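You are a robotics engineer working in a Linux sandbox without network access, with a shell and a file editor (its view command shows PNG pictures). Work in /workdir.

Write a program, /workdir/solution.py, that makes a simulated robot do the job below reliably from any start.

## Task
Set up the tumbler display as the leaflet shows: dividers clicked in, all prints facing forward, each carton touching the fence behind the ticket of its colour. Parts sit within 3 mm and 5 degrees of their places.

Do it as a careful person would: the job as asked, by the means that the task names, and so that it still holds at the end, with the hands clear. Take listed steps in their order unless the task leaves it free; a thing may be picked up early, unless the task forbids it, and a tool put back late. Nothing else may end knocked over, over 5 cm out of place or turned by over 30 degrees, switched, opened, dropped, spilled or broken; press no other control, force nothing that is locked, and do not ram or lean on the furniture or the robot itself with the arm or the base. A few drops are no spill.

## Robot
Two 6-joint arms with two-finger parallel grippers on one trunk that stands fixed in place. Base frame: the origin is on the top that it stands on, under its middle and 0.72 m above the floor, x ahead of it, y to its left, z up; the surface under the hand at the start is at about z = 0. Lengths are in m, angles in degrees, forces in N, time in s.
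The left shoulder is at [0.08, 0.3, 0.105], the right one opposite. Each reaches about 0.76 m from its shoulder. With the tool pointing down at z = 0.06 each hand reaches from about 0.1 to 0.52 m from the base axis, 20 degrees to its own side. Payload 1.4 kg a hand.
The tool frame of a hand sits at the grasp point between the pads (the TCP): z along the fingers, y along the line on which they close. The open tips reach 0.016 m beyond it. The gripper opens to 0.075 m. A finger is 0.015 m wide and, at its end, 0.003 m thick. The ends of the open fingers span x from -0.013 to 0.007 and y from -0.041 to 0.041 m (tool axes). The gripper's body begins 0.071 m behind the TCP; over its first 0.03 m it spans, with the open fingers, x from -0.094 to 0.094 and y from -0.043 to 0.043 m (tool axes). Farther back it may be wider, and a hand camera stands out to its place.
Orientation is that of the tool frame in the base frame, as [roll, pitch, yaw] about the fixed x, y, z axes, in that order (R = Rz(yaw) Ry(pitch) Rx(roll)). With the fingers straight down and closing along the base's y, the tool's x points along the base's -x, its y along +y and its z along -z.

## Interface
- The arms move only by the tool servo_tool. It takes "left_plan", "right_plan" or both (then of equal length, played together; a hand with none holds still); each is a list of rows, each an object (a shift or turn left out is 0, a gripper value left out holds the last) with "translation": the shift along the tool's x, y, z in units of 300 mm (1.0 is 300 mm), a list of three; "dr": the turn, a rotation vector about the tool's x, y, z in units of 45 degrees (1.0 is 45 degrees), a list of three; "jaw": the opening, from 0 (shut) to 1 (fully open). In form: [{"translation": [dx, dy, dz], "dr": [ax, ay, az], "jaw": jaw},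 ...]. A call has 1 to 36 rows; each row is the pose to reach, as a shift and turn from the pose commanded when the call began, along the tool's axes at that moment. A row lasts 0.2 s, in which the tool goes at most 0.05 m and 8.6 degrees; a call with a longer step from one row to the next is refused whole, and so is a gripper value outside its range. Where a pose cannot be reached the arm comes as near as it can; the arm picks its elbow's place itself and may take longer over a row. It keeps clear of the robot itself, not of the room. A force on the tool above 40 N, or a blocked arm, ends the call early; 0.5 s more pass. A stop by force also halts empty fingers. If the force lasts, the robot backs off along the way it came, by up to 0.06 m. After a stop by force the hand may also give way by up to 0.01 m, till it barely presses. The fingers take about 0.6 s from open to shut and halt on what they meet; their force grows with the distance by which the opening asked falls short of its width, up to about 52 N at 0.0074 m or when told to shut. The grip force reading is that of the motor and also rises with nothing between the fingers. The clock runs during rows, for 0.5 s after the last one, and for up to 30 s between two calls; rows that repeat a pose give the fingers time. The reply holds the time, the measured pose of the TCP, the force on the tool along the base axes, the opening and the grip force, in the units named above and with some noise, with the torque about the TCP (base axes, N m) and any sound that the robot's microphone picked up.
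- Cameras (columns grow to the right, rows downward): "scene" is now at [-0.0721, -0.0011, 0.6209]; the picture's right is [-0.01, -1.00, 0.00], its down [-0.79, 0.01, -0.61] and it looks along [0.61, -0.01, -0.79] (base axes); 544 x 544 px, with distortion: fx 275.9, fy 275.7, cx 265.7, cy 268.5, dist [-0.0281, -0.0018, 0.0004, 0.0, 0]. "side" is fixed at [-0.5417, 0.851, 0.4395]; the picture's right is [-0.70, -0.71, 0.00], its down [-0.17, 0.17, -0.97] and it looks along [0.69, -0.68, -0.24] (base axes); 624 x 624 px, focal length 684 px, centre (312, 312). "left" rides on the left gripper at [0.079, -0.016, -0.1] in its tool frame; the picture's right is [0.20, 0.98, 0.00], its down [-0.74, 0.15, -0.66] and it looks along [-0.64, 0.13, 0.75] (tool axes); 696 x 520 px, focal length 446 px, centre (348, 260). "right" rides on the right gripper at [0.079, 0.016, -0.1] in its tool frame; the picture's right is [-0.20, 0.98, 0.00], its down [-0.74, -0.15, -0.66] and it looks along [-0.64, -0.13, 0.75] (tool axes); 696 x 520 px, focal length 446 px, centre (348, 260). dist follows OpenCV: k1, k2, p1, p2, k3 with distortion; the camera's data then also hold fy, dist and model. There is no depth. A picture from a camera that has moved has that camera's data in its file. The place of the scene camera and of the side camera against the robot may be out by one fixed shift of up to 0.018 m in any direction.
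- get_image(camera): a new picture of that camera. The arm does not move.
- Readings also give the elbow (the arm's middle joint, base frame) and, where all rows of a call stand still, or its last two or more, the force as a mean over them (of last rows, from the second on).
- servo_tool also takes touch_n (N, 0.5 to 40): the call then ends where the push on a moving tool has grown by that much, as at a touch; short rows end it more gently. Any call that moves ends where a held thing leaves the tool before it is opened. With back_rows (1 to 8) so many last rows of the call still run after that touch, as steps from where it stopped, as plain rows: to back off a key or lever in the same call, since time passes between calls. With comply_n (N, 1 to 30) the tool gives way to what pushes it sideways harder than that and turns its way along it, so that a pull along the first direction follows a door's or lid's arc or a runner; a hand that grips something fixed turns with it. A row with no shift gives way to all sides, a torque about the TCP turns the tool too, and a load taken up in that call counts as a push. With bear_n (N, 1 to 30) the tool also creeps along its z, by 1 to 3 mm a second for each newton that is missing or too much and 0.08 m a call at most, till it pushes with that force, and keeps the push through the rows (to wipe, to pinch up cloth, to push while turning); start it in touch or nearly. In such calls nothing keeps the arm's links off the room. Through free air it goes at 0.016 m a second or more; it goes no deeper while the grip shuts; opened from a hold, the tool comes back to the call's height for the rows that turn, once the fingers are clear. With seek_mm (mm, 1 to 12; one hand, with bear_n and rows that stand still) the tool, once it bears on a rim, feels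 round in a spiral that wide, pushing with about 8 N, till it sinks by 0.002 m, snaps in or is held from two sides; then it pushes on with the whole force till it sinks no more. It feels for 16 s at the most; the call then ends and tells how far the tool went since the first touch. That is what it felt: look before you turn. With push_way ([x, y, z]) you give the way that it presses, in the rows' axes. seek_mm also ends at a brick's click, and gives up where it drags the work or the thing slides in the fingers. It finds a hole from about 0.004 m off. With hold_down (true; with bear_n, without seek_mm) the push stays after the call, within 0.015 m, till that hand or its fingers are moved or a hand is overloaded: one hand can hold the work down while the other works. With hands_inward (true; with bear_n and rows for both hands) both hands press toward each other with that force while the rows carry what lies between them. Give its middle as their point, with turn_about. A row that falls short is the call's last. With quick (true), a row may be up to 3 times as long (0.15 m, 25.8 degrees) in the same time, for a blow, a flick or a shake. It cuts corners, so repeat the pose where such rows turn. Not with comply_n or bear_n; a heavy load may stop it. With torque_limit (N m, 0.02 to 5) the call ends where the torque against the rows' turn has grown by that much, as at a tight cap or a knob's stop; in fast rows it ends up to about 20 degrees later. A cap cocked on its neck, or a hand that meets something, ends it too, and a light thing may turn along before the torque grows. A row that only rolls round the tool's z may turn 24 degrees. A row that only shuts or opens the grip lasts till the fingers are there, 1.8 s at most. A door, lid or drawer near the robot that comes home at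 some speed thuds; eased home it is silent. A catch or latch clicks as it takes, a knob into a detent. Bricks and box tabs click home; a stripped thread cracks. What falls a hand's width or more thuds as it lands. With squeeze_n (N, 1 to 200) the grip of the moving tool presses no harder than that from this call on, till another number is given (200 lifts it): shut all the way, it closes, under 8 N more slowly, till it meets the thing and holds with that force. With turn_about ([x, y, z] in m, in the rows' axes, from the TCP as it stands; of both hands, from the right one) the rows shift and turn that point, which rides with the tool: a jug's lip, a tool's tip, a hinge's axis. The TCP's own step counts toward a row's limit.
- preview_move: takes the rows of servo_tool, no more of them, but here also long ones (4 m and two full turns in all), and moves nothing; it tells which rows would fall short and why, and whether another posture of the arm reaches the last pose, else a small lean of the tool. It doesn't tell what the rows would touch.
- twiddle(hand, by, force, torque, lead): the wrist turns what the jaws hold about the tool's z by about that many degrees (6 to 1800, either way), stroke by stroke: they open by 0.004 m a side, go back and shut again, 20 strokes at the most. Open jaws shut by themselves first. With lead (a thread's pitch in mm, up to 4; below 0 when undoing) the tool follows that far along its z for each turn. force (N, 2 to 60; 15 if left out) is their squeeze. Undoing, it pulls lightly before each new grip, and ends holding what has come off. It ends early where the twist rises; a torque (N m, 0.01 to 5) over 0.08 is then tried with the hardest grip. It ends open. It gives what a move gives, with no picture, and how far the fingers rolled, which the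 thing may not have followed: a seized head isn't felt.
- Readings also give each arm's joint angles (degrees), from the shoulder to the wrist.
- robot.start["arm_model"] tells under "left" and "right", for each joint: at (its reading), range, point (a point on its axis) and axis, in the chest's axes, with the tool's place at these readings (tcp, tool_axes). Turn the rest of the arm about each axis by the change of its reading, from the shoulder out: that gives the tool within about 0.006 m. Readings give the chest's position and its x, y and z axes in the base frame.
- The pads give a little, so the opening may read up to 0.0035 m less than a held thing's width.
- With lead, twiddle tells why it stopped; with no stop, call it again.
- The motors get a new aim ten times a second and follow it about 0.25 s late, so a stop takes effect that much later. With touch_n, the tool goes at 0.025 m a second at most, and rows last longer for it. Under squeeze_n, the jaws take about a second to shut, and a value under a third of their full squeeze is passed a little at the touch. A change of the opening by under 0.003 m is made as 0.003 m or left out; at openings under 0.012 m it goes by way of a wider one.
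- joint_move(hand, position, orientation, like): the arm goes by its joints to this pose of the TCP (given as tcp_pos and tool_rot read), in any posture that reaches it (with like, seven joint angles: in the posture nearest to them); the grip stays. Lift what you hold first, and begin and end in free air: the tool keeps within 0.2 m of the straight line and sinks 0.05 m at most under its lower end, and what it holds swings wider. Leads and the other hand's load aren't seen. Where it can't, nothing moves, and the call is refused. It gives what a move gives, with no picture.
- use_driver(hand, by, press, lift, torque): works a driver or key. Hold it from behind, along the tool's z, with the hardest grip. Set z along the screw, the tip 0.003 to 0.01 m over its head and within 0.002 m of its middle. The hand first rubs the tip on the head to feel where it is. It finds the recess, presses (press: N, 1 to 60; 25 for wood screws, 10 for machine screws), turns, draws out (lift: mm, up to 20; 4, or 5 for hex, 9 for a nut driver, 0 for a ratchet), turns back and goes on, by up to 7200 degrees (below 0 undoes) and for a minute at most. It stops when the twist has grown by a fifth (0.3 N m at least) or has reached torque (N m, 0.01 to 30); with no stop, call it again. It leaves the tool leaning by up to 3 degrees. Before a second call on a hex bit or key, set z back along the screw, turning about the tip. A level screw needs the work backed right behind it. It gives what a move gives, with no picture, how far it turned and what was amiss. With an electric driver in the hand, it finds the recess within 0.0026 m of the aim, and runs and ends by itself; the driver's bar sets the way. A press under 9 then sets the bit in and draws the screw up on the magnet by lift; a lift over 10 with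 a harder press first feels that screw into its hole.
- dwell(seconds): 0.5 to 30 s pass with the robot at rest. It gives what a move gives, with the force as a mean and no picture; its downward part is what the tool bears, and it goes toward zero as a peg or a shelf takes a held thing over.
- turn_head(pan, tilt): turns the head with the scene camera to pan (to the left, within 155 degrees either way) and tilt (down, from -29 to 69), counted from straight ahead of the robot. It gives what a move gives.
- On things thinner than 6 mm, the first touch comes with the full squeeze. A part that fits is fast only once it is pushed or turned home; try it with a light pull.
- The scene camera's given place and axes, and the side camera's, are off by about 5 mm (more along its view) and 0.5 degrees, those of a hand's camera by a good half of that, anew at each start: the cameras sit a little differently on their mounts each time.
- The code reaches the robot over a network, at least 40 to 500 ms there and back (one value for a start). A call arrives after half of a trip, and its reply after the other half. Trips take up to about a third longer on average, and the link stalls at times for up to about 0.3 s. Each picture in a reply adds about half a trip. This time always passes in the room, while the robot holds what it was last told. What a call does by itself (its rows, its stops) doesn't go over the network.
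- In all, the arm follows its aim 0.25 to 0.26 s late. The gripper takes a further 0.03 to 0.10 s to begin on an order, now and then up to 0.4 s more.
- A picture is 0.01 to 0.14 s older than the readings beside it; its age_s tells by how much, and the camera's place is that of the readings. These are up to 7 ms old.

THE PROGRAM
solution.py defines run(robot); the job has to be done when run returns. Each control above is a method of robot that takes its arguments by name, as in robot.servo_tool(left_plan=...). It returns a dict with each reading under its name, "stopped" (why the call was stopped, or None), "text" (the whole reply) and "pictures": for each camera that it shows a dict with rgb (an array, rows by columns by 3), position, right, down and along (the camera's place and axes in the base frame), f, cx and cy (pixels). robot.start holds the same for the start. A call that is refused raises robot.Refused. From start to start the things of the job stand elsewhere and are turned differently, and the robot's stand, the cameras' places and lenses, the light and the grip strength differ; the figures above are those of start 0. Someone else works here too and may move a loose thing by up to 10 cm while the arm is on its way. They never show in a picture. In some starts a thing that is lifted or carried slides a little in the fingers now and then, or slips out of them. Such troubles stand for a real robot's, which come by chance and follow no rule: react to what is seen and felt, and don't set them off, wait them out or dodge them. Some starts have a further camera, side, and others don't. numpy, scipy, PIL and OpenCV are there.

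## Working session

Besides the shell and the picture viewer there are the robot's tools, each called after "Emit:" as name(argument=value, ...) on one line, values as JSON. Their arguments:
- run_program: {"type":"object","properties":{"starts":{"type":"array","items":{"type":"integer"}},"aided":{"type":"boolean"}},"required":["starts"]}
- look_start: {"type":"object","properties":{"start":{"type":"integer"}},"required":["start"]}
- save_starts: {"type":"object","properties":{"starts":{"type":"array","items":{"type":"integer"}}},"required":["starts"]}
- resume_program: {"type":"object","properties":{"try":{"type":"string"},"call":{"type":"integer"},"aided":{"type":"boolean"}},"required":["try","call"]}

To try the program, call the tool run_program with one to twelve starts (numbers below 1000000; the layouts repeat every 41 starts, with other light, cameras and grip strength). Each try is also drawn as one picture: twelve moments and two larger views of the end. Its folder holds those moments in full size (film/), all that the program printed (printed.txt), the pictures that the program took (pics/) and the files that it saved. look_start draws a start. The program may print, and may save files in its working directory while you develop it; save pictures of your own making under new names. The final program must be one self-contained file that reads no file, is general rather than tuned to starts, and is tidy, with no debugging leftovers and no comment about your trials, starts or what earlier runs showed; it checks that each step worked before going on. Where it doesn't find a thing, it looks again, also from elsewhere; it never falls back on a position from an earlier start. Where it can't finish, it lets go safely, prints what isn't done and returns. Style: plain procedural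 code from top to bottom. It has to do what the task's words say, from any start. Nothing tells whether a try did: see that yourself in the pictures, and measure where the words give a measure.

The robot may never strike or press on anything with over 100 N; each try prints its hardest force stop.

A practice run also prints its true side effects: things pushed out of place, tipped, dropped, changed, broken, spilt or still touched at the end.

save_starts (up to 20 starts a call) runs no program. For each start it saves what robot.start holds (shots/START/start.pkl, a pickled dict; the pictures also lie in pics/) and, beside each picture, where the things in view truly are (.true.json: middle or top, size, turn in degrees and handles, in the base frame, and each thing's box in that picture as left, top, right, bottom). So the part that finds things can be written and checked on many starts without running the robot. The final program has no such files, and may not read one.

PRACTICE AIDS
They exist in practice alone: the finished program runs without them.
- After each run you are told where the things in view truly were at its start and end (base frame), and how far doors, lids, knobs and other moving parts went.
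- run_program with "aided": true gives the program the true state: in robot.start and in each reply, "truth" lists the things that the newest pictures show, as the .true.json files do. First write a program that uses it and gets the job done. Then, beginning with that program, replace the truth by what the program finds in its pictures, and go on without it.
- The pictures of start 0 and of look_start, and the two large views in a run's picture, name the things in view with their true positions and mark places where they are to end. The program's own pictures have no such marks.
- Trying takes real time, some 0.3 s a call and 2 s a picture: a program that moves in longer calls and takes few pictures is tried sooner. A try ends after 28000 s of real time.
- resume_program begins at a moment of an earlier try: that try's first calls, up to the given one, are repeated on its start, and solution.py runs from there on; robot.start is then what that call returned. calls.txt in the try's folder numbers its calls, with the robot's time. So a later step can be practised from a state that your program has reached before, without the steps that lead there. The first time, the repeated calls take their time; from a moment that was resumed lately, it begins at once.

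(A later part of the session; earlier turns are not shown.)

```bash
cd /workdir; cat src/h_parts.py
```

```text
# ---------------------------------------------------------------- taking and setting the parts
# The thing 'place' is where the held part is to go: on the deck, or back in its rack.

GENTLE = 9


def lose(name):
    THINGS[name]['lost'] = True
    raise Trouble(f'the {name} is not where it was')


def lies(name):
    return THINGS[name]['on'] is None and pose_of(name)[2, 2] < 0.5


def upright(name):
    """A thing's pose, but for the lean of a small plate in its slot: closing fingers take that out."""
    T = pose_of(name)
    return T if name == 'header' or lies(name) else place(*T[:2, 3], yaw_of(T), T[2, 3])


def spare_base(hand, goal, opening):
    """Shifts a pose of the tool along the pads, by as little as keeps the fingers off the arm's own base."""
    along = np.cross(goal[:3, 1], (0, 0, 1))
    goals = shift(*np.outer(along * np.sign(along @ (goal[:3, 3] - BASE[hand])), np.arange(11) * MM)) @ goal
    return goals[np.minimum(off_base(hand, goals, opening), 0.001).argmax()]


def close_on(hand, name, chosen, thickness):
    """Comes up to a thing, looking as it goes, and grips it with the chosen grasp. Gives that grasp's pose."""
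    kind, base = THINGS[name]['kind'], THINGS[name]['on']
    grasp, _, away = (part[chosen] for part in GRASPS[kind])
    opening = HANDLING[kind]['opening']
    if kind == 'ticket' and off_base(hand, upright(name) @ grasp, opening) < 0.003:
        opening = NARROW
    approach(hand, upright(name) @ grasp @ away, name, opening)
    doubt(name, IN_SLOT if base else ON_TABLE)
    for ahead in (0.5, 0):
        if name not in look([hand], *[base] * bool(base), name) and (ahead or not base):
            lose(name)
        ARMS[hand]['away'] = shift(*away[:3, 3] * (1 - ahead))
        goals = [upright(name) @ grasp @ shift(*away[:3, 3] * k) for k in (ahead + 0.4, ahead)]
        if glide(hand, [spare_base(hand, goal, opening) for goal in goals]):
            raise Trouble(f'the hand met something on its way to the {name}')
    stop = all(grip(hand, 0, GENTLE if kind == 'carton' else 200) for _ in range(2))
    DEV.say('  gripped', ARMS[hand]['width'], f(inv(pose_of(name) @ grasp) @ pose_of(hand)))  #D
    if stop or not max(EMPTY, thickness - 0.0035) < ARMS[hand]['width'] < thickness + 0.002:
        grip(hand, opening)
        lose(name)
    return grasp


def let_go(hand, opening):
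    """Opens the fingers and draws the hand back the way it came."""
    grip(hand, opening)
    away, ARMS[hand]['away'] = ARMS[hand]['away'], None
    glide(hand, [pose_of(hand) @ away])


def in_lane(name):
    """Tells whether this is a carton that is down in its lane."""
    if name not in CARTONS:
        return False
    miss = twist(inv(pose_of('deck') @ homes('carton', LANES[THINGS[name]['colour']])[0]) @ pose_of(name))
    return (np.abs(miss) < (0.01, 0.05, 0.03, 0.25, 0.25, 0.25)).all()


def take(hand, name, chosen):
    """Takes a part with this grasp and lifts it out."""
    kind = THINGS[name]['kind']
    THINGS[name]['tried'][HANDS.index(hand), 0, chosen] += 0.15 * (kind != 'carton')
    grasp = close_on(hand, name, chosen, SIZE[kind][1] * MM)
    start = upright(name)
    lift = 0.006 if in_lane(name) else HANDLING[kind]['lift'] + (THINGS[name]['on'] == 'deck') * 0.02
    x, _, z, _, pitch, _ = twist(inv(grasp) @ inv(start) @ pose_of(hand))
    held = grasp @ shift(x, 0, z) @ turn(1, pitch)
    seat = (THINGS[name]['on'], THINGS[name]['at']) if THINGS[name]['on'] and kind != 'carton' else None
    set_thing(name, hand, inv(held), [0] * 6, retries=0, seat=seat)
    if glide(hand, [shift(z=lift) @ start @ held]):
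        raise Trouble(f'the {name} did not come out')
    slid(name, (2.5, 0.3, 2.5, 0.5, 2, 0.5))
    look([hand], name)


def tool_for(name, T):
    """The tool's pose with a held part at the pose T against its place."""
    return pose_of('place') @ T @ inv(THINGS[name]['at'])


def put(hand, name, stages, end=0, step=0.003):
    """Takes a held part through stages against its place: a pose each, and the force (N)
    with which the middle or an end of its foot is to push there."""
    foot, stages = pose_of('place') @ shift(end * HANDLING[THINGS[name]['kind']]['foot'] / 2), stages[:1] + stages
    stop = glide(hand, [tool_for(name, T) for T, _ in stages], step, [push(force, foot) for _, force in stages], angle=1.2)
    if stop:
        raise Trouble(f'with the {name}: {stop}')


def offset(name, end=0):
    """Where the middle or an end of a part's foot is against its place, and how it is turned."""
    corner = shift(end * HANDLING[THINGS[name]['kind']]['foot'] / 2)
    return twist(inv(pose_of('place') @ corner) @ pose_of(name) @ corner)


def measure(eyes, name, end=0):
    """Looks at a part and at what it is to go into, and gives its offset."""
    base = THINGS['place']['on']
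    if THINGS[name]['on'] in HANDS:
        slid(name, IN_HAND)
    found = look(eyes, base, name)
    for thing in (base, name):
        if thing not in found and thing not in look({*eyes, 'scene'}, thing):
            lose(thing)
    DEV.say('  offset', f(offset(name, end)), 'sd', f(np.sqrt(np.diag(doubt_between(name, base, pose_of(name))))), [ARMS[h]['force'] for h in HANDS if riders_of(h)])  #D
    DEV.check(name)  #D
    return offset(name, end)


def observe(hand, name):
    """Brings the other hand to where it sees a held part at its place. Gives the cameras to look with."""
    watching = watch(other(hand), name, THINGS['place']['on'])
    return [other(hand)] * watching + [hand] + ['scene'] * (name == 'header' or not watching)


def feel(hand, name, end, pose_for, at, way, mark, most, load=0.0, peck=0.0):
    """Slides a corner of a held part from a point along a way, bearing down with a load (N), until it has passed
    a mark on that way or holds against the most push. Gives where it got to, and whether it was held. With a
    peck (N) the corner is pressed down wherever it catches, and counts as held only if it then sinks."""
    way, force = np.array(way), 0.0
    if peck:
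        put(hand, name, [(pose_for(at), (0, 0, -peck))], end)
    start = now = offset(name, end)[:3]
    for _ in range(36):
        here = at + way * ((now - at) @ way)
        put(hand, name, [(pose_for(here + 0.0015 * way), force * way - (0, 0, load))], end)
        before, now = now, offset(name, end)[:3]
        gone = (now - before) @ way
        DEV.trail.append(np.r_[now / MM, force])  #D
        if peck and (now[2] < max(start[2], before[2] - 0.0006) or force > 1.2):
            here = at + way * ((now - at) @ way - 0.0005 * force)
            put(hand, name, [(pose_for(here), -0.4 * way - (0, 0, peck))], end)
            DEV.trail.append(np.r_[offset(name, end)[:3] / MM, -peck])  #D
            if offset(name, end)[2] < start[2] - 0.0017:
                DEV.felt(way, start, True)  #D
                return offset(name, end)[:3], True
        force = max(0.0, force + 0.5 * (gone < 0.0007) - 0.4 * (gone > 0.0025))
        if force > most or now @ way > mark:
            break
    DEV.felt(way, start, force > most and not peck)  #D
    return now, force > most and not peck


def bearable(name, end):
    """The pushes (N) along a held plate and down that a corner of its foot takes without its turning in the fingers."""
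    x, _, z = inv(THINGS[name]['at'])[:3, 3]
    return np.clip(0.22 / z, 1.4, 2.4), np.clip(0.25 / abs(end * HANDLING[THINGS[name]['kind']]['foot'] / 2 - x), 2, 3.5)


def find_slot(hand, name):
    """Lowers one corner of a held plate beside its slot, and feels for the slot and then for its end.
    The place is moved to where it was felt. Gives that end and the side that the plate leans to."""
    kind, goal, rim = THINGS[name]['kind'], THINGS['place']['at'], THINGS['place']['depth']
    ways = [(end, side) for end in (-1, 1) for side in (-1, 1) if kind != 'ticket' or side < 0]
    q = ik(hand, np.array([[tool_for(name, entering(kind, *way, (0, 0, z))) for way in ways] for z in (rim + 0.02, rim - 0.005)]))
    room = np.minimum(clearance(hand, q, hand_balls(hand, 0.004), obstacles()) / MM, slack(q)).min(0)
    liking = [2 * bearable(name, end)[1] + 2 * end * goal[1, 0] - 3 * side * goal[1, 1] * (kind == 'fence') for end, side in ways]
    end, side = ways[(np.minimum(room, 12) + liking - 20 * (room < 0)).argmax()]
    DEV.say('  ways', g(room), end, side, g(bearable(name, end)))  #D
    pose_for, inset = partial(entering, kind, end, side), 0.005 - 0.002 * (end * goal[1, 0] < -0.5)
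    along, down = bearable(name, end)
    approach(hand, tool_for(name, pose_for((-end * inset, -side * 0.003, rim + 0.03))), 'place')
    eyes = observe(hand, name)
    for back in (0.0035, 0.005, 0.0025, 0.0065):
        measure(eyes, name, end)
        at = np.array([-end * inset, -side * back, rim + 0.007])
        glide(hand, [tool_for(name, pose_for(at + (0, 0, z))) for z in (0.006, 0.003)], 0.005)
        measure(eyes, name, end)
        settle(hand, tool_for(name, pose_for(at)), (pose_of('place') @ shift(end * HANDLING[kind]['foot'] / 2))[:3, 3] + (0, 0, at[2]))
        top, rests = feel(hand, name, end, pose_for, at, (0, 0, -1), 0.006 - rim, 1.4)
        at[2] = top[2] - 0.001
        now, sunk = feel(hand, name, end, pose_for, at, (0, side, 0), 0.005, 3.4, 1.3, down) if rests else (top, False)
        if sunk and abs(now[1]) < 0.0045:
            at[1:] = now[1], top[2] - HANDLING[kind]['deep']
            now, stops = feel(hand, name, end, pose_for, at, (end, 0, 0), 0.009, along, 0.8)
            put(hand, name, [(pose_for((now[0], *at[1:])), (0, 0, -1.5))], end)
            now = offset(name, end)[:3]
            DEV.say('  felt', f(now - (0, 0, rim)), 'top', f(top - (0, 0, rim)), stops)  #D
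            if stops and now[2] < top[2] - 0.0012:
                THINGS['place']['at'] = goal @ shift(end * max(end * now[0] - 0.0008, -0.0025), now[1], top[2] - rim)
                return end, side
        glide(hand, [shift(z=rim + 0.014 - offset(name, end)[2]) @ pose_of(hand)], 0.005)
    raise Trouble(f'the {name} does not find its slot')


def check_seat(name, across=np.inf):
    """Takes a close look at a part that was set in, and a second one if it seems off. Tells whether it sits right,
    and no farther to one side than given."""
    kind, thing, looks = THINGS[name]['kind'], THINGS[name], 0
    limits = np.array(HANDLING[kind]['within']) * np.repeat([MM, DEG], 3)
    facing = ANYHOW if kind == 'carton' else FACE_ON
    set_thing('place', thing['on'], thing['home'], [0] * 6)
    thing['at'] = thing['home']
    for hand in best_eyes(name, facing) * 2:
        set_thing(name, thing['on'], thing['home'], (3, 7, 0.5, 0.5, 0.5, 3) if kind == 'carton' else (1, 0.7, 3, 3.5, 1.5, 0.4))
        if inspect(name, [hand], facing):
            DEV.say('  seat', name, f(offset(name)))  #D
            DEV.check(name)  #D
            right = (np.abs(offset(name)) <= limits).all() and abs(offset(name)[0]) < across
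            looks += 1
            if right or looks == 2:
                return right
    return False if looks else lose(name)


def release(hand, name, across=np.inf):
    """Lets a part go in its place and checks that it sits there."""
    set_thing(name, THINGS['place']['on'], THINGS[name]['home'], IN_SLOT)
    let_go(hand, HANDLING[THINGS[name]['kind']]['loose'])
    if not check_seat(name, across):
        raise Trouble(f'the {name} does not sit right')


def insert(hand, name):
    """Sets a held plate into its slot and presses it home; a divider must click."""
    kind, rim = THINGS[name]['kind'], THINGS['place']['depth']
    ARMS[hand]['heard'] = ''
    end, side = find_slot(hand, name)
    force = (end * 0.8 * bearable(name, end)[0], 0, -1.5)
    put(hand, name, [(entering(kind, end, side, (end * 0.001, 0, rim - deep), tilt, lean), force)
                     for deep, tilt, lean in ((0.006, 1, 1), (0.006, 1, 0), (0.008, 0, 0))] + [(np.eye(4), (0, 0, -2))], end)
    DEV.say('  level', f(offset(name)))  #D
    if max(offset(name, end)[2] for end in (-1, 1)) > rim - 0.001:
        raise Trouble(f'the {name} sticks on the rim of its slot')
    clicks, before = kind == 'divider' and THINGS['place']['on'] == 'deck', 2
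    for force in (12, 18, 24, 30, 35) if clicks else (4, 7, 11):
        put(hand, name, [(np.eye(4), (0, 0, -before)), (np.eye(4), (0, 0, -force))])
        DEV.say('  press', force, f(offset(name)), ARMS[hand]['force'], [x for x in ARMS[hand]['heard'].splitlines() if 'heard' in x])  #D
        before, home = force, 'snap' in ARMS[hand]['heard'] if clicks else offset(name)[2] < 0.001
        if home:
            break
    put(hand, name, [(np.eye(4), (0, 0, -force)) for force in (before, 1, 0)], step=0.006)
    if not home and (clicks or offset(name)[2] > rim / 2):
        raise Trouble(f'the {name} does not go home')
    release(hand, name)


def top_of(hand, name):
    """How far forward the top of a seated plate leans in the play of its slot, as a hand's camera sees it;
    NaN if it doesn't."""
    thing = THINGS[name]
    set_thing(name, thing['on'], thing['home'], (0.7, 0.4, 0.4, 4.2, 0.3, 0.3))
    found = name in look([hand], thing['on'], name)
    top = inv(thing['home']) @ thing['at'] @ shift(z=SIZE[thing['kind']][2] * MM)
    DEV.say('  lean', name, found, g(-top[1, 3] / MM), ARMS[hand]['width'])  #D
    DEV.check(name)  #D
    return -top[1, 3] if found else np.nan


def leans(name):
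    """Looks along a seated plate from two places. Tells whether it leans by nearly all of its play; for the fence,
    which the cartons back, only forward counts."""
    tops = []
    for hand in np.repeat(best_eyes(name, EDGE_ON), 2):
        if len(tops) < 2:
            park(other(hand))
            top = top_of(hand, name) if watch(hand, name, THINGS[name]['on'], facing=EDGE_ON) else np.nan
            tops += [] if np.isnan(top) else [top]
    top = sum(tops) / max(1, len(tops))
    return top > 0.0012 if name == 'fence' else abs(top) > 0.002


def tip_ticket(hand, name, guide):
    """Rocks a ticket between the opened fingers, so that it drops home, and leans it back as far as it goes.
    Then the hand stands still and the fingers close by small steps, until the ticket is just past upright.
    That draws its foot to the middle of the slot, where it can't lean far to either side."""
    ARMS[hand]['away'] = inv(guide) @ shift(z=0.03) @ guide
    swinging = shift(z=-0.096 - carry(guide, spots((-13, 7), [0], [16]))[:, 2].min()) @ guide
    for _ in range(5):
        for opening, y in ((0.013, 2.5), (0.013, -2.5), (0.013, 7), (0.013, 2.5), (0.024, -3.5)):
            if abs(ARMS[hand]['width'] - opening) > 0.002:
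                grip(hand, opening)
            glide(hand, [pose_of('place') @ shift(z=0.125) @ turn(0, y / 96) @ swinging], 0.002)
        start = top_of(hand, name)
        if np.isnan(start):
            continue
        for opening in np.arange(23, 5, -1) * MM:
            grip(hand, opening + 0.0042)
            grip(hand, opening)
            if top_of(hand, name) - start > 0.0037:
                break
        grip(hand, max(0.02, opening + 0.0042))
        if 0.0035 < top_of(hand, name) - start < 0.0049:
            break
    let_go(hand, ARMS[hand]['width'])


def nudge_plate(name):
    """Brings a hand to a plate that leans, and stands it up: a ticket between the opened fingers, the fence
    with the shut ones from the front, each time a little farther. Tells whether a hand gets there."""
    thing = THINGS[name]
    guides, dislike, opening = NUDGES[thing['kind']]
    tools = pose_of('place') @ guides
    eases = np.array([ease(hand, np.stack([tools, shift(z=0.03) @ tools]), opening, obstacles(name)) for hand in HANDS])
    if eases.max() <= 0:
        return False
    liking = eases - 0.5 * dislike + RANDOM.uniform(0, 0.15, eases.shape) - 0.2 * np.c_[[parked(hand) for hand in HANDS]]
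    k, chosen = np.unravel_index(np.where(eases > 0, liking, -9).argmax(), eases.shape)
    hand, guide = HANDS[k], guides[chosen]
    DEV.say('NUDGE', name, hand, f(guide), eases.max())  #D
    park(other(hand))
    approach(hand, pose_of('place') @ shift(z=0.03) @ guide, name, opening)
    ARMS[hand]['away'] = inv(guide) @ shift(0, -0.012 * (name == 'fence'), 0.03) @ guide
    advance = [(0, 0.0055 + 0.0015 * thing['nudges'], 0)] * (name == 'fence')
    for at in [(0, 0, 0.016), (0, 0, 0)] + advance:
        look([hand], thing['on'], name)
        goal = pose_of('place') @ shift(*at) @ guide
        settle(hand, goal, (goal @ shift(z=0.016))[:3, 3])
    thing['nudges'] += 1
    if name == 'fence':
        DEV.check(name)  #D
        let_go(hand, 0)
    else:
        tip_ticket(hand, name, guide)
    return True


def straighten(name):
    """Nudges a seated plate for as long as it leans in its slot, three times at the most. The fence is nudged once
    in any case, for the cartons leave it leaning forward."""
    thing = THINGS[name]
    while not check_seat(name) or name == 'fence' and not thing['nudges'] or leans(name):
        if thing['nudges'] >= 3 or not nudge_plate(name):
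            print(f'The {name} may lean in its slot.')
            return


def insert_ticket(hand, name):
    """Puts a ticket's foot into its slot, then stands it up with the opened fingers, so that it drops home."""
    rim = THINGS['place']['depth']
    end, side = find_slot(hand, name)
    put(hand, name, [(entering('ticket', end, side, (end * 0.001, 0, rim - 0.004), tilt), (end * 1.5, 0, -1.5))
                     for tilt in (1, 0, 0)], end)
    DEV.say('  level', f(offset(name)))  #D
    if max(offset(name, end)[2] for end in (-1, 1)) > rim - 0.0008:
        raise Trouble(f'the {name} sticks on the rim of its slot')
    put(hand, name, [(inv(pose_of('place')) @ pose_of(name), (0, 0, 0))])
    guide = TICKET_GUIDE @ inv(THINGS[name]['at'])
    set_thing(name, THINGS['place']['on'], THINGS[name]['home'], IN_SLOT)
    grip(hand, 0.008)
    tip_ticket(hand, name, guide)
    if not check_seat(name):
        straighten(name)
```

```bash
cd /workdir; sed -n 50,86p runs/044*/out.txt | cut -c1-220; tail -5 runs/044*/calls.txt; cat runs/044*/printed.txt | tail -20 | cut -c1-200; cat dev/dbg.py | head -90
```

```text
    v14 left  fence ok 0.84/122 z=0.8 [1.5 -2.5 -1.9 | 0.1 0.3 -0.1]
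    v15 scene fence ok 0.92/110 z=0.8 [-1.0 0.0 -0.7 | 0.0 0.1 0.0]
  perch right 87 14 [0.84 0.65] blue carton [-12.6 -12.6 125.0 | -0.0 -0.0 -38.9]
PINCH fence right [201.9 -30.2 16.7 | -69.1 145.9 12.2]
    travel left 0 gap [27 63 115 123 52] [27.0] [25 -30 72 48 0 0] [0]
    travel right 0 gap [50 92 79 49 29] [29.2] [63 1 120 40 4 11] [0]
    v16 right fence ok 0.99/114 z=0.7 [0.4 -2.8 0.1 | -0.5 0.1 -0.5]
    settle [-0.5 0.6 3.4] [0.00 0.00 0.00 0.00 0.00 0.00]
    settle [-0.4 0.3 0.8] [-0.15 0.33 0.21 -0.33 -0.16 -0.25]
    v17 right fence ok 0.99/125 z=1.1 [-0.2 -0.4 1.0 | -0.3 0.2 -0.1]
    settle [-0.7 0.5 1.0] [-0.15 0.33 0.21 -0.33 -0.16 -0.25]
    settle [0.4 -1.0 -0.7] [-0.25 0.34 0.38 -0.56 -0.12 -0.16]
    settle [-0.5 0.5 -0.6] [-0.06 0.32 0.28 -0.53 0.05 -0.13]
  pinched 0.0355 [-0.4 0.6 -2.2 | 0.3 -0.2 -0.2] [-0.3 -2.   5. ]
    v18 right fence ok 0.97/72 z=2.4 [0.1 2.4 0.0 | -0.0 -0.1 -0.1]
    v19 scene fence ok 0.95/92 z=0.9 [-0.0 -0.3 0.9 | -0.1 0.0 0.0]
  perch right 87 20 [0.85 0.65] blue carton [-12.6 0.8 125.0 | -0.0 -0.0 -32.1]
  perch right 87 13 [0.84 0.65] blue carton [-12.5 -5.1 125.0 | 0.0 0.0 -42.4]
    travel right 1 gap [27 60 64 72 40] [26.8] [-47 17 71 78 14 43] [0]
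RAISE 1 the fence slipped out of the fingers @ perch approach travel drive send check_grips call 58
Trouble: the fence slipped out of the fingers
    travel right 0 gap [67 78 89 92 52] [51.9] [-25 -30 72 48 0 0] [0]
    v20 scene deck ok 0.66/611 z=0.1 [0.0 0.0 0.0 | 0.0 -0.0 -0.0]
    v20 scene leaflet stand ok 0.83/486 z=0.4 [-0.0 -0.0 0.0 | 0.0 -0.0 -0.0]
    v20 scene yellow carton ok 0.93/231 z=0.4 [-0.0 -0.0 -0.0 | 0.0 0.0 -0.0]
    v20 scene pink carton ok 0.85/191 z=0.1 [0.0 0.0 -0.0 | -0.0 -0.0 -0.0]
    v20 scene blue carton ok 0.90/231 z=0.1 [-0.0 -0.0 -0.0 | -0.0 0.0 0.0]
  find fence True [0.35 0.34 0.34] [264.2 -257.1 1.5 | -41.2 -101.3 101.3]
  find fence True [0.48 0.47 0.35] [233.0 -278.6 22.5 | -85.0 34.8 -34.8]
    v21 scene fence ok 0.86/148 z=0.6 [-2.4 2.6 0.2 | -0.1 -0.2 3.4]
    v22 scene deck ok 0.64/507 z=0.2 [0.0 -0.0 0.0 | -0.0 -0.0 0.0]
    v22 scene leaflet stand ok 0.83/486 z=0.4 [-0.0 -0.0 0.0 | 0.0 -0.0 -0.0]
    v22 scene yellow carton ok 0.91/230 z=0.4 [-0.0 -0.0 -0.0 | 0.0 0.0 -0.0]
    v22 scene pink carton ok 0.83/191 z=0.2 [0.0 0.0 -0.0 | -0.0 -0.0 -0.0]
    v22 scene blue carton ok 0.90/231 z=0.1 [-0.0 -0.0 -0.0 | -0.0 0.0 0.0]
    watch right ('fence',) 41 [4.80 5.18 6.00]
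    travel right 0 gap [50 56 57 53 43] [43.5] [-38 -46 113 79 -26 100] [0]
671 1380.5 s get_image
672 1384.9 s servo_tool
673 1389.8 s servo_tool
674 1390.0 s get_image
675 1390.6 s get_image
ion.py", line 2741, in run2
    persist(do_step, steps)
    ~~~~~~~^^^^^^^^^^^^^^^^
  File "solution.py", line 2573, in persist
    raise Trouble(last)
<run_path>.Trouble: no hand can pinch the fence
import os,pickle,time
class DEV:
    n=0; last=None; im=None; log=[]; out='.'; quiet=False; truth=None
    def draw(im,view,model,T,boxes,col,scale=1):
        k,uv,n=in_sight(view,model,T,boxes)
        for u in uv: cv2.circle(im,tuple((((u+.5)*scale-.5)*16).astype(int)),12,col,-1,cv2.LINE_AA,4)
    def image(view,scale=1):
        im=np.clip(view['rgb'][...,::-1],0,255).astype('u1').copy()
        return cv2.resize(im,None,fx=scale,fy=scale,interpolation=cv2.INTER_CUBIC)
    def located(view,name,m,T0,T1,boxes,share,seen,z,found):
        if view['rgb'] is not DEV.last: DEV.last=view['rgb']; DEV.n+=1; DEV.im=DEV.image(view); DEV.row=0
        if not found: DEV.draw(DEV.im,view,m,T0,boxes,(255,0,255))
        DEV.draw(DEV.im,view,m,T1,boxes,(0,255,0) if found else (0,0,255)); DEV.row+=1
        cv2.putText(DEV.im,f'{DEV.n} {name} {share:.2f} {seen} z{norm(z):.1f}',(4,len(DEV.im)-16*DEV.row+10),0,.5,(0,255,255),1,cv2.LINE_AA)
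        cv2.imwrite(f'{DEV.out}/v{DEV.n:03d}.jpg',DEV.im)
        v=twist(inv(T0)@T1)
        if not DEV.quiet: print(f'    v{DEV.n} {view["camera"][:5]} {name} {"ok" if found else "MISS"} {share:.2f}/{seen} z={norm(z):.1f}',f(v))
def f(v):
    v=np.asarray(v)
    if v.shape==(4,4): v=twist(v)
    return '['+' '.join('%.1f'%x for x in v[:3]/MM)+(' | '+' '.join('%.1f'%x for x in v[3:]/DEG) if len(v)>3 else '')+']'
def g(v,k=1): return '['+' '.join('%.*f'%(k,x) for x in np.ravel(v))+']'
def _sent(hand,part,opening,options,reply):
    DEV.log.append(('move',hand,np.vstack([ARMS[hand]['aim'],part]),ARMS[hand]['q'],opening,options,{k:v for k,v in reply.items() if k!='truth'}))
    if reply.get('truth'): DEV.truth=reply['truth']
DEV.sent=_sent
DEV.say=lambda *a:print(*a,flush=True)
def _true(x):
    return place(*x['centre'][:2],x['yaw']*DEG+(np.pi/2 if 'divider' in x['name'] else 0),x['centre'][2])
def _check(name):
    tr=WORLD['robot'].truth if hasattr(WORLD['robot'],'truth') else None
    if not tr: return
    D=[x for x in tr if 'deck' in x['name']]; k=THINGS[name]['kind']; c=pose_of(name)@shift(z=SIZE[k][2]/2e3)
    X=[x for x in tr if k in x['name']]
    if not D or not X: return
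    x=min(X,key=lambda x:norm(x['centre']-c[:3,3])); D=place(*D[0]['centre'][:2],D[0]['yaw']*DEG)
    print('  TRUE',name,'in deck',f((inv(D)@_true(x))[:3,3]),'believed',f((inv(pose_of('deck'))@c)[:3,3]),'tilt',x['tilt'],'yaw',round(np.degrees(yaw_of(inv(D)@_true(x)))),x['foot_top_z'])
DEV.check=_check
def _end():
    tr=WORLD['robot'].get_image(camera='scene').get('truth') or []
    D=[place(*x['centre'][:2],x['yaw']*DEG) for x in tr if 'deck' in x['name']]
    for x in tr if D else []: print('END',x['name'],f((inv(D[0])@_true(x))[:3,3]),'tilt',x['tilt'],'yaw',round(np.degrees(yaw_of(inv(D[0])@_true(x)))))
DEV.end=_end
DEV.trail=[]; DEV.placed={}
def _felt(way,start,held):
    k=int(np.abs(way).argmax()); t=np.array(DEV.trail); DEV.trail=[]
    print('  feel',g(way,0),'from',f(start),'to',f(t[-1,:3]*MM),'held' if held else 'free',len(t))
    print('    trail',' '.join('%.1f%s/%.1f'%(r[k],'' if k==2 else ',%.1f'%r[2],r[3]) for r in t))
DEV.felt=_felt
def _moved(tr):
    D=[place(*x['centre'][:2],x['yaw']*DEG) for x in tr if 'deck' in x['name']]
    for x in tr if D else []:
        p=(inv(D[0])@_true(x))[:3,3]/MM; z=[v for k,v in (('carton',81),('ticket',26),('fence',25),('divider',36)) if k in x['name']]
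        if z and abs(p[0])<110 and abs(p[1])<86 and abs(p[2]-z[0])<2:
            key=(x['name'],round(p[0]/33)); v=np.r_[p[:2],x['tilt']]; old=DEV.placed.get(key)
            if old is None or (np.abs(v-old)>(2.4,2.2,2.5)).any():
                if old is not None: print('  MOVED',key,g(old),'->',g(v),'v',DEV.n)
                DEV.placed[key]=v
class Spy:
    def __init__(s,r): s.r=r; s.truth=r.start.get('truth'); s.start=r.start; s.Refused=r.Refused
    def __getattr__(s,k):
        def call(**kw):
            r=getattr(s.r,k)(**kw)
            DEV.pics+=k=='get_image'
            if k=='get_image' and r.get('truth'): s.truth=r['truth']; _moved(s.truth)
            return r
        return call
def setup_truth(robot):
    begin(robot if isinstance(robot,Spy) else Spy(robot))
    add_truth(robot.start['truth'])
def add_truth(tr):
    O={}
    for x in tr: O.setdefault(x['name'],[]).append(place(*x['centre'][:2],x['yaw']*DEG))
    def add(n,k,on,T,s):
        if n not in THINGS: set_thing(n,on,T,s,kind=k,shape=SHAPES[k])
    F=(4,4,.1,.02,.02,1)
    if 'display deck' in O: add('deck','deck',None,O['display deck'][0],F)
    if 'header board' in O:
        H=O['header board'][0]; add('header rack','header rack',None,H,F); add('header','header','header rack',shift(z=.005),IN_SLOT); add('fence','fence','header rack',shift(0,-.046,.005),IN_SLOT)
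        add('divider rack','divider rack',None,H@place(.03,-.174,np.pi/2),F)
        for i in range(4): add(f'divider {i+1}','divider','divider rack',shift(0,.04*i-.06,.006),IN_SLOT)
        add('ticket rack','ticket rack',None,H@shift(.58,-.214),F)
        for c,x in (('blue',-.062),('yellow',0),('pink',.062)): add(f'ticket {round(x/.062)+2}','ticket','ticket rack',shift(x,0,.005),IN_SLOT); THINGS[f'ticket {round(x/.062)+2}']['colour']=c
    for i,T in enumerate(O.get('little tumbler carton',[])): add(list(LANES)[i]+' carton','carton',None,T,F); THINGS[list(LANES)[i]+' carton'].update(colour=list(LANES)[i],votes=np.array([1.,0,0,0]))
    if 'leaflet' in O and 'leaflet' not in THINGS: set_thing('leaflet',None,O['leaflet'][0]@shift(0,-.094)@LEAFLET_LEAN,(4,4,4,1,1,1),kind='leaflet',shape=SHAPES['leaflet'])
def run(robot):
    import traceback,sys
    old=sys.stdout; sys.stdout=open('out.txt','w',buffering=1)
    try: run2(Spy(robot)); DEV.end()
    except Exception: traceback.print_exc(file=sys.stdout); print('CRASH'); old.write(traceback.format_exc()[-200:])
```

```bash
cd /workdir; cat src/g_grasps.py src/i_cartons.py
```

```text
# ---------------------------------------------------------------- choosing grasps

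# The steps of the leaflet: each part with its place along the deck, in mm.
LANES = {'yellow': -66, 'pink': 0, 'blue': 66}
STEPS = ([('header', 0)] + [('divider', x) for x in (-99, -33, 33, 99)] + [('fence', 0)]
         + [(kind, x) for kind in ('carton', 'ticket') for x in LANES.values()])
# For each kind of thing, in m and degrees: the opening to come with and to let go with, how far the hand stands
# back, how far it lifts, the length of the foot, its depth in the deck, the tilt and lean to go in with and how
# deep, by how many mm and degrees it may seem off its place in the end, and the opening to pinch its edges.
HANDLING = {
    'header': dict(opening=0.03, loose=0.016, back=0.06, lift=0.027, foot=0.21, depth=0.031, tilt=4.5, lean=5,
                   deep=0.006, within=(3, 3, 4, 5, 2, 3)),
    'divider': dict(opening=0.022, loose=0.014, back=0.045, lift=0.035, foot=0.08, depth=0.01, tilt=6, lean=7,
                    deep=0.006, within=(4, 4, 5, 7, 5, 5), wide=0.072),
    'fence': dict(opening=0.022, loose=0.012, back=0.04, lift=0.035, foot=0.21, depth=0.011, tilt=5, lean=5,
                  deep=0.006, within=(3, 3, 4, 9, 2, 3), wide=0.052),
    'ticket': dict(opening=0.02, loose=0.012, back=0.035, lift=0.035, foot=0.048, depth=0.011, tilt=7, lean=17,
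                   deep=0.003, within=(3, 3, 4, 9, 5, 5), wide=0.062),
    'carton': dict(opening=0.075, loose=0.07, back=0.06, lift=0.03, foot=0.056, depth=0.0, tilt=9, lean=2.5,
                   within=(4.5, 2.4, 3, 5, 5, 4.5)),
    'deck': dict(opening=0.036, loose=0.03, back=0.04, lift=0.0)}
PRESS = {'divider': 26}
NARROW = 0.009


def homes(kind, x):
    """The place of a part on the deck; a plain part may go in either way round."""
    y, rim = {'header': (72, 38), 'divider': (8, 18), 'fence': (-52, 18), 'ticket': (-75, 18), 'carton': (-22.5, 18)}[kind]
    turns = {'divider': [90, -90], 'fence': [0, 180]}.get(kind, [0])
    return place(x * MM, y * MM, np.array(turns) * DEG, rim * MM - HANDLING[kind]['depth'])


def parts_for(kind, x):
    """The parts that are still to be set and would do for a step."""
    return [name for name, thing in THINGS.items() if thing['kind'] == kind and not thing.get('done')
            and LANES.get(thing.get('colour'), x) == x]


def grasp_set(kind):
    """Poses of the tool on a thing, how much each is disliked, and the way back from it in the tool's axes.
    The deck is held by its ridge. The hand comes to the header's sides and to a ticket's corners from aside."""
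    tilts = np.arange(-60, 61, 7.5)
    if kind == 'header':
        spots = [(x, 160, a) for x in np.linspace(-75, 75, 5) for a in tilts]
        spots += [(k * 80, z, k * a) for k in (-1, 1) for z in (65, 80, 100, 130, 160) for a in np.arange(25, 101, 10)]
    else:
        xs, zs = {'divider': (np.arange(-24, 25, 12), [38]), 'fence': (np.arange(-82.5, 83, 16.5), [34]),
                  'carton': ([0], [107, 92]), 'ticket': ([-6, 0, 6], [37]), 'deck': (np.arange(-90, 91, 30), [38])}[kind]
        spots = [(x, z - 6 * abs(np.sin(a * DEG)) * (kind != 'deck'), a) for x in xs for z in zs for a in tilts]
        spots += [(k * 24, 35, k * a) for k in (-1, 1) for a in (30, 35, 40) if kind == 'ticket']
        spots += [(0, 70, k * 90) for k in (-1, 1) if kind == 'carton']
    faces = np.arange(0, 360, 90 if kind == 'carton' else 180) * DEG
    poses = np.array([shift(y=RIDGE[1][1] * MM * (kind == 'deck')) @ turn(2, face) @ shift(x * MM, 0, z * MM)
                      @ turn(1, np.pi + a * DEG) for x, z, a in spots for face in faces])
    best = {'header': 35, 'fence': 45}.get(kind, 0)
    dislike = [abs(abs(x) - best) / SIZE[kind][0] + (a / 70) ** 2 * (0.2 if kind == 'header' else 1) for x, _, a in spots]
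    body = hand_balls('right', 0)[FINGERS:] * (1, 0, 1, 1)
    free = gap(carry(poses, body[:, :3]), body[:, 3], [box(np.eye(4), SIZE[kind])]) > 0.003
    away = np.tile([0, 0, -HANDLING[kind]['back']], (len(poses), 1))
    aside = np.abs(poses[:, 0, 3]) > {'header': 0.078, 'ticket': 0.02}.get(kind, 1)
    away[aside] = poses[aside, 0, :3] * np.sign(poses[aside, :1, 3]) * (HANDLING[kind]['back'] - 0.005)
    deep = (kind == 'carton') & (poses[:, 2, 3] < 0.095)
    away[deep, 2] -= 0.012
    dislike = np.repeat(dislike, len(faces)) + 0.55 * aside * (kind == 'ticket') - 0.3 * deep
    return poses[free], dislike[free], shift(*away[free].T)


GRASPS = {kind: grasp_set(kind) for kind in HANDLING}


def entering(kind, end, side, at, tilt=1.0, lean=1.0):
    """The pose of a part against its place. It tilts to one end and leans to one side, so that one corner of its
    foot is the lowest; that corner is this far from where it is to end."""
    how = HANDLING[kind]
    corner = shift(end * how['foot'] / 2)
    return (corner @ shift(*at) @ turn(0, -side * lean * how['lean'] * DEG)
            @ turn(1, end * tilt * how['tilt'] * DEG) @ inv(corner))


# A ticket goes in leaning forward, for the hand has no room before the cartons. Then the opened
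# fingers stand it up, so that it drops home: they are where they would hold it in this pose.
TICKET_GUIDE = shift(0, -0.0025, 0.04) @ turn(0, 22 * DEG) @ shift(z=-0.03)
# The poses of the tool from which it nudges a plate upright, how much each is disliked, and the opening to come with.
FENCE_SPOTS = [(x, a, face) for x in np.linspace(-0.099, 0.099, 13) for a in (-0.5, -0.25, 0, 0.25, 0.5) for face in (0, np.pi)]
NUDGES = {'ticket': (TICKET_GUIDE @ GRASPS['ticket'][0], GRASPS['ticket'][1], 0.02),
          'fence': (np.array([shift(x, -0.009, 0.028) @ turn(0, 33 * DEG) @ turn(2, face) @ shift(z=0.007 * abs(a))
                              @ turn(1, np.pi + a) @ shift(z=-0.016) for x, a, face in FENCE_SPOTS]),
                    np.array([3 * abs(x) + a * a for x, a, _ in FENCE_SPOTS]), 0)}


def taking(kind, T):
    """The poses that the tool passes to take a thing at T, for each grasp."""
    G = T @ GRASPS[kind][0]
    return np.stack([G, G @ GRASPS[kind][2], shift(z=HANDLING[kind]['lift']) @ G])


def setting(kind, T, grasps=None):
    """The poses that the tool passes to set a part into its place T, for each grasp."""
    if kind == 'carton':
        above = shift(z=0.06) @ T @ entering(kind, 1, 1, (0.003, 0.008, 0), lean=0)
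    else:
        above = T @ entering(kind, 1, -1, (0, 0, 0.03 + HANDLING[kind]['depth']), 0, kind == 'ticket')
    seated, (G, _, away) = T @ TICKET_GUIDE if kind == 'ticket' else T, grasps or GRASPS[kind]
    return np.stack([seated @ G, seated @ G @ away, above @ G])


def ease(hand, poses, opening, boxes, press=0, leeway=0):
    """How easily the arm takes all poses along the first axis, and presses down in the first with a force:
    from 0 (just) to 1; below 0 it can't. In the later ones, where the hand stands back or lifts, the tool may lean."""
    q = ik(hand, poses)
    q[1, ..., 3] -= np.clip(q[1, ..., 3] - 75 * DEG, 0, 8 * DEG)
    q[2:, ..., 3] -= np.clip(q[2:, ..., 3] - 83 * DEG, 0, 4 * DEG)
    score = np.minimum((slack(q - ARMS[hand]['bias']).min(0) - 1) / 20, 1)
    some = score > 0
    if press and some.any():
        aim = q[0, some] - press * jacobian(hand, q[0, some])[:, 2] / STIFFNESS
        room = clearance(hand, aim, hand_balls(hand, 0)[FINGERS:], ROOM[1:], False) / 0.015
        score[some] = np.minimum(score[some], np.minimum(slack(aim - ARMS[hand]['bias']) / 10 + 0.2, room))
    if boxes and some.any():
        balls = hand_balls(hand, opening)
        body = clearance(hand, q[:, some], balls[FINGERS:], boxes, False, leeway) / 0.015
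        fingers = (gap(carry(poses[:, some], balls[:FINGERS, :3]), balls[:FINGERS, 3], boxes) + 0.002) / 0.005
        score[some] = np.minimum(score[some], np.minimum(body, fingers).min(0))
    return score


def off_base(hand, tools, opening):
    """How far the fingers at these poses, as the motors read them, are from what the robot keeps free round its base."""
    balls = hand_balls(hand, opening)[:FINGERS]
    centres = carry(fk(hand, motor_angles(hand, ik(hand, tools))), balls[:, :3]) - BASE[hand]
    return (norm(centres[..., :2], axis=-1) - balls[:, 3]).min(-1) - 0.061


def ease_to_take(hand, kind, T, boxes):
    """How easily a hand takes a thing at T, for each grasp. For a ticket, it may come close to the arm's own base."""
    poses = taking(kind, T)
    if kind != 'ticket':
        return ease(hand, poses, HANDLING[kind]['opening'], boxes)
    room = off_base(hand, poses[0], NARROW) + 0.008 * (np.abs(GRASPS[kind][0][:, 0, 3]) > 0.02)
    return np.minimum(ease(hand, poses, HANDLING[kind]['opening'], boxes, leeway=0.008), room / 0.02)


def grasp_scores(name, sources, places):
    """For each hand, each pair of a source and a place, and each grasp: how well it brings a part there."""
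    kind = THINGS[name]['kind']
    boxes, how = obstacles(name), HANDLING[kind]
    both = np.array([np.minimum(ease_to_take(hand, kind, sources[:, None], boxes),
                                ease(hand, setting(kind, places[:, None]), how['loose'], boxes, PRESS.get(kind)))
                     for hand in HANDS])
    tried = THINGS[name].setdefault('tried', np.zeros((2, 1, both.shape[-1])))
    return np.where(both > 0, np.sqrt(np.abs(both)) - 0.5 * GRASPS[kind][1] - tried, -np.inf)


def best_grasp(name, places):
    """The score, hand, grasp and place with which a part gets most easily to one of these places (base frame)."""
    scores = grasp_scores(name, pose_of(name)[None], places)
    hand, k, grasp = np.unravel_index(scores.argmax(), scores.shape)
    return scores.max(), HANDS[hand], grasp, k


# ---------------------------------------------------------------- the cartons


def free_places(name):
    """Poses for a carton on the bare table, clear of all else."""
    places = place(RANDOM.uniform(0.15, 0.48, 3000), RANDOM.uniform(-0.6, 0.6, 3000), RANDOM.uniform(-np.pi, np.pi, 3000))
    places = places[gap(carry(places, spots([0], [0], (10, 120))), 0.04, obstacles(name)[1:]) > 0.035]
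    view, round_it = take_view('scene'), carry(places, spots((-55, 0, 55), (-55, 0, 55), [1]))
    seen = visible(view, round_it.reshape(-1, 3)).reshape(-1, 9)
    bare = pixel(painted(view, ['table', 'wood']), project(view, carry(inv(pose_of(view['camera'])), round_it)))
    return places[(seen & ~bare).sum(1) < 2][:250]


def free_spot(name, goal):
    """A pose on the table to which a hand can bring a carton: one from which a hand can take it on to its goal,
    or without a goal, one that is out of the deck's way. Also gives the score of the worse of those grasps."""
    places = free_places(name)
    first = grasp_scores(name, pose_of(name)[None], places).max((0, 2))
    second = first if goal is None else np.maximum(grasp_scores(name, places, goal[None]).max((0, 2)), -3)
    far = norm(places[:, :2, 3] - pose_of('deck')[:2, 3], axis=1)
    k = (first + second + (8 * np.minimum(far, 0.45) if goal is None else -far)).argmax()
    return places[k], min(first[k], second[k])


def on_a_side(name, places):
    """Poses for a part that lies at these places, on one side or another."""
    return places @ LYING[kind_of(name)] @ turn(2, np.arange(len(places)) * (90 if name in CARTONS else 180) * DEG)


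def look_at_held(hand, name):
    """Looks how a part sits in the fingers, ever more widely. Tells by how much it has swung there."""
    before = THINGS[name]['at']
    for sizes in (IN_HAND, SWUNG, SWUNG):
        slid(name, sizes)
        if look([hand, 'scene'], name):
            break
    return norm(twist(inv(before) @ THINGS[name]['at'])[3:])


def set_down(hand, name, spot):
    """Puts a held carton on a spot of the table."""
    travel(hand, reach(hand, shift(z=0.04) @ spot @ inv(THINGS[name]['at'])))
    if look_at_held(hand, name) > 12 * DEG:
        raise Trouble(f'the {name} has swung in the fingers')
    if glide(hand, [shift(z=z) @ spot @ inv(THINGS[name]['at']) for z in (0.03, 0.004, -0.004)], 0.004):
        raise Trouble(f'the hand met something with the {name}')
    DEV.say('  set', f(inv(spot) @ pose_of(name)), ARMS[hand]['force'])  #D
    glide(hand, [pose_of(hand)])
    set_thing(name, None, shift(*(pose_of(name) - spot)[:2, 3]) @ spot, (4, 4, 0.1, 0, 0, 3))
    let_go(hand, HANDLING['carton']['loose'])
    if not look([hand, 'scene'], name):
        lose(name)


def move_carton(name, spot):
    _, hand, grasp, _ = best_grasp(name, spot[None])
    DEV.say('TURN', name, hand, f(spot))  #D
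    park(other(hand))
    take(hand, name, grasp)
    set_down(hand, name, spot)


def make_room(name, within, aside):
    """Moves the nearest carton that can be moved away from a thing, but for those set aside before.
    Tells whether there was one."""
    far = {carton: norm(pose_of(carton)[:2, 3] - pose_of(name)[:2, 3]) for carton in CARTONS}
    for carton in sorted(CARTONS, key=far.get):
        if THINGS[carton]['on'] is None and 0 < far[carton] < within and carton not in aside and not lies(carton):
            spot, score = free_spot(carton, None)
            if score > -1:
                aside.append(carton)
                move_carton(carton, spot)
                return True
    return False


def stand_up(name):
    """Stands a carton that has fallen over on its foot again. Where no grasp does that, it is first turned as it lies."""
    vote, aside = 0, []
    for hand in nearer_first(pose_of(name)[:3, 3]) * 2:
        if abs(vote) < 0.5 and inspect(name, [hand]):
            vote += read_ends(take_view(hand), name)
            DEV.say('  ends', name, vote)  #D
    if not vote:
        lose(name)
    if vote < 0:
        set_thing(name, None, upended(name), ON_TABLE, votes=np.zeros(4))
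    for _ in range(5):
        spot, score = free_spot(name, None)
        if score > -0.2:
            return move_carton(name, spot)
        places = free_places(name)
        lying = on_a_side(name, places)
        scores = np.minimum(grasp_scores(name, pose_of(name)[None], lying).max((0, 2)),
                            grasp_scores(name, lying, places[::-1]).max((0, 2)))
        if score > -1 and (aside or scores.max() < score + 0.2):
            return move_carton(name, spot)
        if scores.max() > -1:
            aside.append(name)
            move_carton(name, lying[scores.argmax()])
        elif not make_room(name, 0.2, aside):
            break
    raise Trouble(f'no hand can stand the {name} up')


def find_lane(hand, name):
    """Brings a held carton over its lane and lowers it between the dividers, one edge first."""
    pose_for = partial(entering, 'carton', 1, 1)
    approach(hand, tool_for(name, pose_for((0.011, 0.008, 0.075), lean=0)), 'place')
    eyes = observe(hand, name)
    measure(eyes, name)
    if THINGS[name]['votes'].argmax():
        raise Trouble(f'the {name} faces the wrong way')
    rim = 0.046
    for x in (-0.003, -0.006, 0, -0.009):
        glide(hand, [tool_for(name, pose_for((x, 0.008, z), lean=0)) for z in (0.062, 0.056)], 0.005)
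        measure(eyes, name)
        settle(hand, tool_for(name, pose_for((x, 0.008, rim + 0.006), lean=0)), pose_of('place')[:3, 3] + (0, 0, 0.052))
        put(hand, name, [(pose_for((x, 0.008, rim + z), tilt, 0), (0, 0, 0)) for x, z, tilt in
                         ((x, 0.006, 1), (x, -0.0045, 1), (0.004, -0.0055, 1), (0.004, -0.007, 0), (0.001, -0.008, 0))])
        at, rests = feel(hand, name, 0, partial(pose_for, tilt=0, lean=0), np.array([0.001, 0.008, rim]), (0, 0, -1), -0.03, 2)
        if not rests:
            glide(hand, [tool_for(name, pose_for((0, 0.008, z), 0)) for z in (0.027, 0.007)], 0.005)
            return eyes
        rim = np.clip(at[2], 0.039, 0.05)
    raise Trouble(f'the {name} does not find its lane')


def push_up(hand, name, x):
    """Feels for the deck under a held carton and then for the fence before it.
    One that is held by its sides would swing in the fingers, so it goes only just as far as the fence."""
    pose_for, at = partial(entering, 'carton', 0, 1, tilt=0), np.array([x, 0.008, 0.007])
    swings = abs(THINGS[name]['at'][1, 0]) > 0.5
    settle(hand, tool_for(name, pose_for(at)), pose_of('place')[:3, 3])
    at[2] = feel(hand, name, 0, pose_for, at, (0, 0, -1), 0.006, 1.4)[0][2] + 0.001
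    at[1] = feel(hand, name, 0, pose_for, at, (0, -1, 0), 0.0018 if swings else 0.008, 2)[0][1]
    stages = [(0.001, 1, 0, 0.3), (0.002, 1, 0, 0.7)] if swings else [(0.001, 1, 1, 0.5), (0.002, 0, 0.5, 1), (0.002, 0, 0, 1)]
    put(hand, name, [(pose_for(at - (0, 0, z), lean=lean), (0, -force, -down)) for z, lean, force, down in stages], step=0.002)
    DEV.say('  pushed', f(offset(name)))  #D
    DEV.check(name)  #D


def shelve(hand, name):
    """Stands a held carton in the middle of its lane and slides it up to the fence, foot first."""
    eyes, x = observe(hand, name) if in_lane(name) else find_lane(hand, name), 0
    THINGS['fence']['nudges'] = 0
    if measure(eyes, name)[2] > 0.022:
        raise Trouble(f'the {name} does not go down in its lane')
    for _ in range(4):
        push_up(hand, name, x)
        miss = measure(eyes, name)[0]
        if abs(miss) < 0.001:
            break
        x = np.clip(x - 0.5 * miss, -0.0015, 0.0015)
    THINGS[name]['seatings'] = THINGS[name].get('seatings', 0) + 1
    release(hand, name, 0.0024 if THINGS[name]['seatings'] < 3 else np.inf)
```

```bash
cd /workdir/dev; cat > an70.py <<'E'
import pickle,numpy as np,sys
L=pickle.load(open('/workdir/runs/044_start252/log.pkl','rb'))
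L=[x for x in L if x[0]=='move']
for i,x in enumerate(L):
    if 'left the tool' in str(x[6].get('stopped')) or 'left the' in x[6]['text']:
        for y in L[i-2:i+1]:
            print(y[1],len(y[2]),y[4],y[5]); print(y[6]['text'][:900]); print(np.round(np.degrees(y[2][[0,len(y[2])//4,len(y[2])//2,-1]])), np.round(np.degrees(y[3])))
E
python3 an70.py; cat mv2.py; python3 mv2.py 044_start252:18 044_start252:19 044_start252:20 044_start252:21
```

```text
right 4 0 {'squeeze_n': 9}
time: 956.4
left_tcp_pos: [0.2856, 0.4025, 0.5213]
left_tool_rot: [-31.3, 87.7, -6.4]
left_contact_force: [0.1, -0.4, -0.3]
left_mean force: [0.28, -0.68, -0.5]
left_moment: [0.02, 0.05, 0.01]
left_gripper_width: 0.0704
left_gripper_force: 0.0
left_joint angles: [-24.1, -29.9, 0.0, 71.4, 46.5, 90.8, 1.1]
left_elbow: [-0.0421, 0.2538, 0.3339]
right_tcp_pos: [0.2068, -0.0238, 0.0201]
right_tool_rot: [179.1, 21.7, -132.7]
right_contact_force: [-0.3, -2.0, 5.0]
right_mean force: [-0.53, -1.22, 5.42]
right_moment: [-0.01, 0.02, 0.04]
right_gripper_width: 0.0355
right_gripper_force: 9.3
right_joint angles: [62.5, 3.9, 0.0, 125.3, 29.6, 94.7, 14.1]
right_elbow: [0.0769, -0.2659, 0.368]
right joints allow a turn about the tool's z of: [110.0, -140.0]
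chest position: [-0.0, -0.0, 0.1052]
chest axes: [[1.0, 0.0, 0.0], [0.0, 1.0, 0.0], [0.0, 0.0, 1.0]]
head pan, tilt: [-8.4, 63.1]
[[ 62.   5. 126.  29.   4.  14.]
 [ 62.   5. 126.  29.   4.  14.]
 [ 62.   5. 126.  29.   4.  14.]
 [ 62.   5. 126.  29.   4.  14.]] [ 63.   4. 125.  30.   5.  14.]
right 8 None {}
time: 958.6
left_tcp_pos: [0.2856, 0.4025, 0.5213]
left_tool_rot: [-31.2, 87.7, -6.3]
left_contact_force: [-0.3, 0.0, -0.2]
left_moment: [0.01, 0.03, -0.02]
left_gripper_width: 0.0704
left_gripper_force: 0.0
left_joint angles: [-24.1, -29.9, 0.0, 71.4, 46.5, 90.8, 1.1]
left_elbow: [-0.0421, 0.2538, 0.3339]
right_tcp_pos: [0.2074, -0.0234, 0.0577]
right_tool_rot: [179.0, 21.5, -132.9]
right_contact_force: [-0.4, -3.0, -2.2]
right_moment: [0.02, -0.08, -0.03]
right_gripper_width: 0.0355
right_gripper_force: 9.4
right_joint angles: [62.4, 1.1, 0.0, 119.1, 38.8, 94.6, 14.2]
right_elbow: [0.072, -0.2779, 0.3691]
right joints allow a turn about the tool's z of: [110.0, -140.0]
chest position: [-0.0, -0.0, 0.1052]
chest axes: [[1.0, 0.0, 0.0], [0.0, 1.0, 0.0], [0.0, 0.0, 1.0]]
head pan, tilt: [-8.4, 63.1]
[[ 62.   5. 126.  29.   4.  14.]
 [ 63.   4. 125.  30.   5.  14.]
 [ 62.   2. 123.  33.   4.  14.]
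 [ 62.   1. 119.  38.   4.  14.]] [ 63.   4. 125.  30.   5.  14.]
right 29 None {}
time: 967.1
left_tcp_pos: [0.2858, 0.4025, 0.5213]
left_tool_rot: [-31.2, 87.8, -6.3]
left_contact_force: [-0.8, 0.1, 0.5]
left_moment: [0.01, 0.0, -0.02]
left_gripper_width: 0.0704
left_gripper_force: 0.0
left_joint angles: [-24.0, -29.8, 0.0, 71.4, 46.5, 90.9, 1.1]
left_elbow: [-0.042, 0.2549, 0.3339]
right_tcp_pos: [0.4152, -0.4566, 0.2743]
right_tool_rot: [177.8, 39.0, 133.2]
right_contact_force: [-2.1, 1.4, -1.8]
right_moment: [-0.05, 0.01, -0.09]
right_gripper_width: 0.0126
right_gripper_force: 0.0
right_joint angles: [-19.9, 8.2, 0.0, 66.1, 69.0, 104.5, 21.3]
right_elbow: [0.1139, -0.3199, 0.3659]
right joints allow a turn about the tool's z of: [100.0, -140.0]
chest position: [-0.0, -0.0, 0.1052]
chest axes: [[1.0, 0.0, 0.0], [0.0, 1.0, 0.0], [0.0, 0.0, 1.0]]
head pan, tilt: [-8.4, 63.1]
heard: thud
stopped in row 22 (right hand): the held thing left the tool; the commanded pose 
[[ 62.   1. 119.  38.   4.  14.]
 [ 45.   3.  97.  31.   6.   7.]
 [ 14.   4.  76.  47.  11.   8.]
 [-47.  17.  71.  76.  14.  46.]] [ 62.   1. 119.  39.   4.  14.]
import sys,cv2,numpy as np
# usage: mv2.py RUN:n[:x0,y0,x1,y1] ...
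ims=[]
for a in sys.argv[1:]:
    p=a.split(':'); i=cv2.imread(f'/workdir/runs/{p[0]}/v{int(p[1]):03d}.jpg')
    if len(p)>2: x0,y0,x1,y1=map(int,p[2].split(',')); i=i[y0:y1,x0:x1]
    s=min(520/i.shape[0],696/i.shape[1]); i=cv2.resize(i,None,fx=s,fy=s,interpolation=cv2.INTER_CUBIC)
    o=np.zeros((520,696,3),'u1'); o[:i.shape[0],:i.shape[1]]=i[:520,:696]; ims.append(o)
c=1 if len(ims)==1 else 2 if len(ims)<=4 else 3
while len(ims)%c: ims.append(ims[0]*0)
im=np.vstack([np.hstack(ims[i:i+c]) for i in range(0,len(ims),c)])
if im.shape[1]>1600: im=cv2.resize(im,None,fx=1600/im.shape[1],fy=1600/im.shape[1],interpolation=cv2.INTER_AREA)
cv2.imwrite('/workdir/pics/a.png',im)
```

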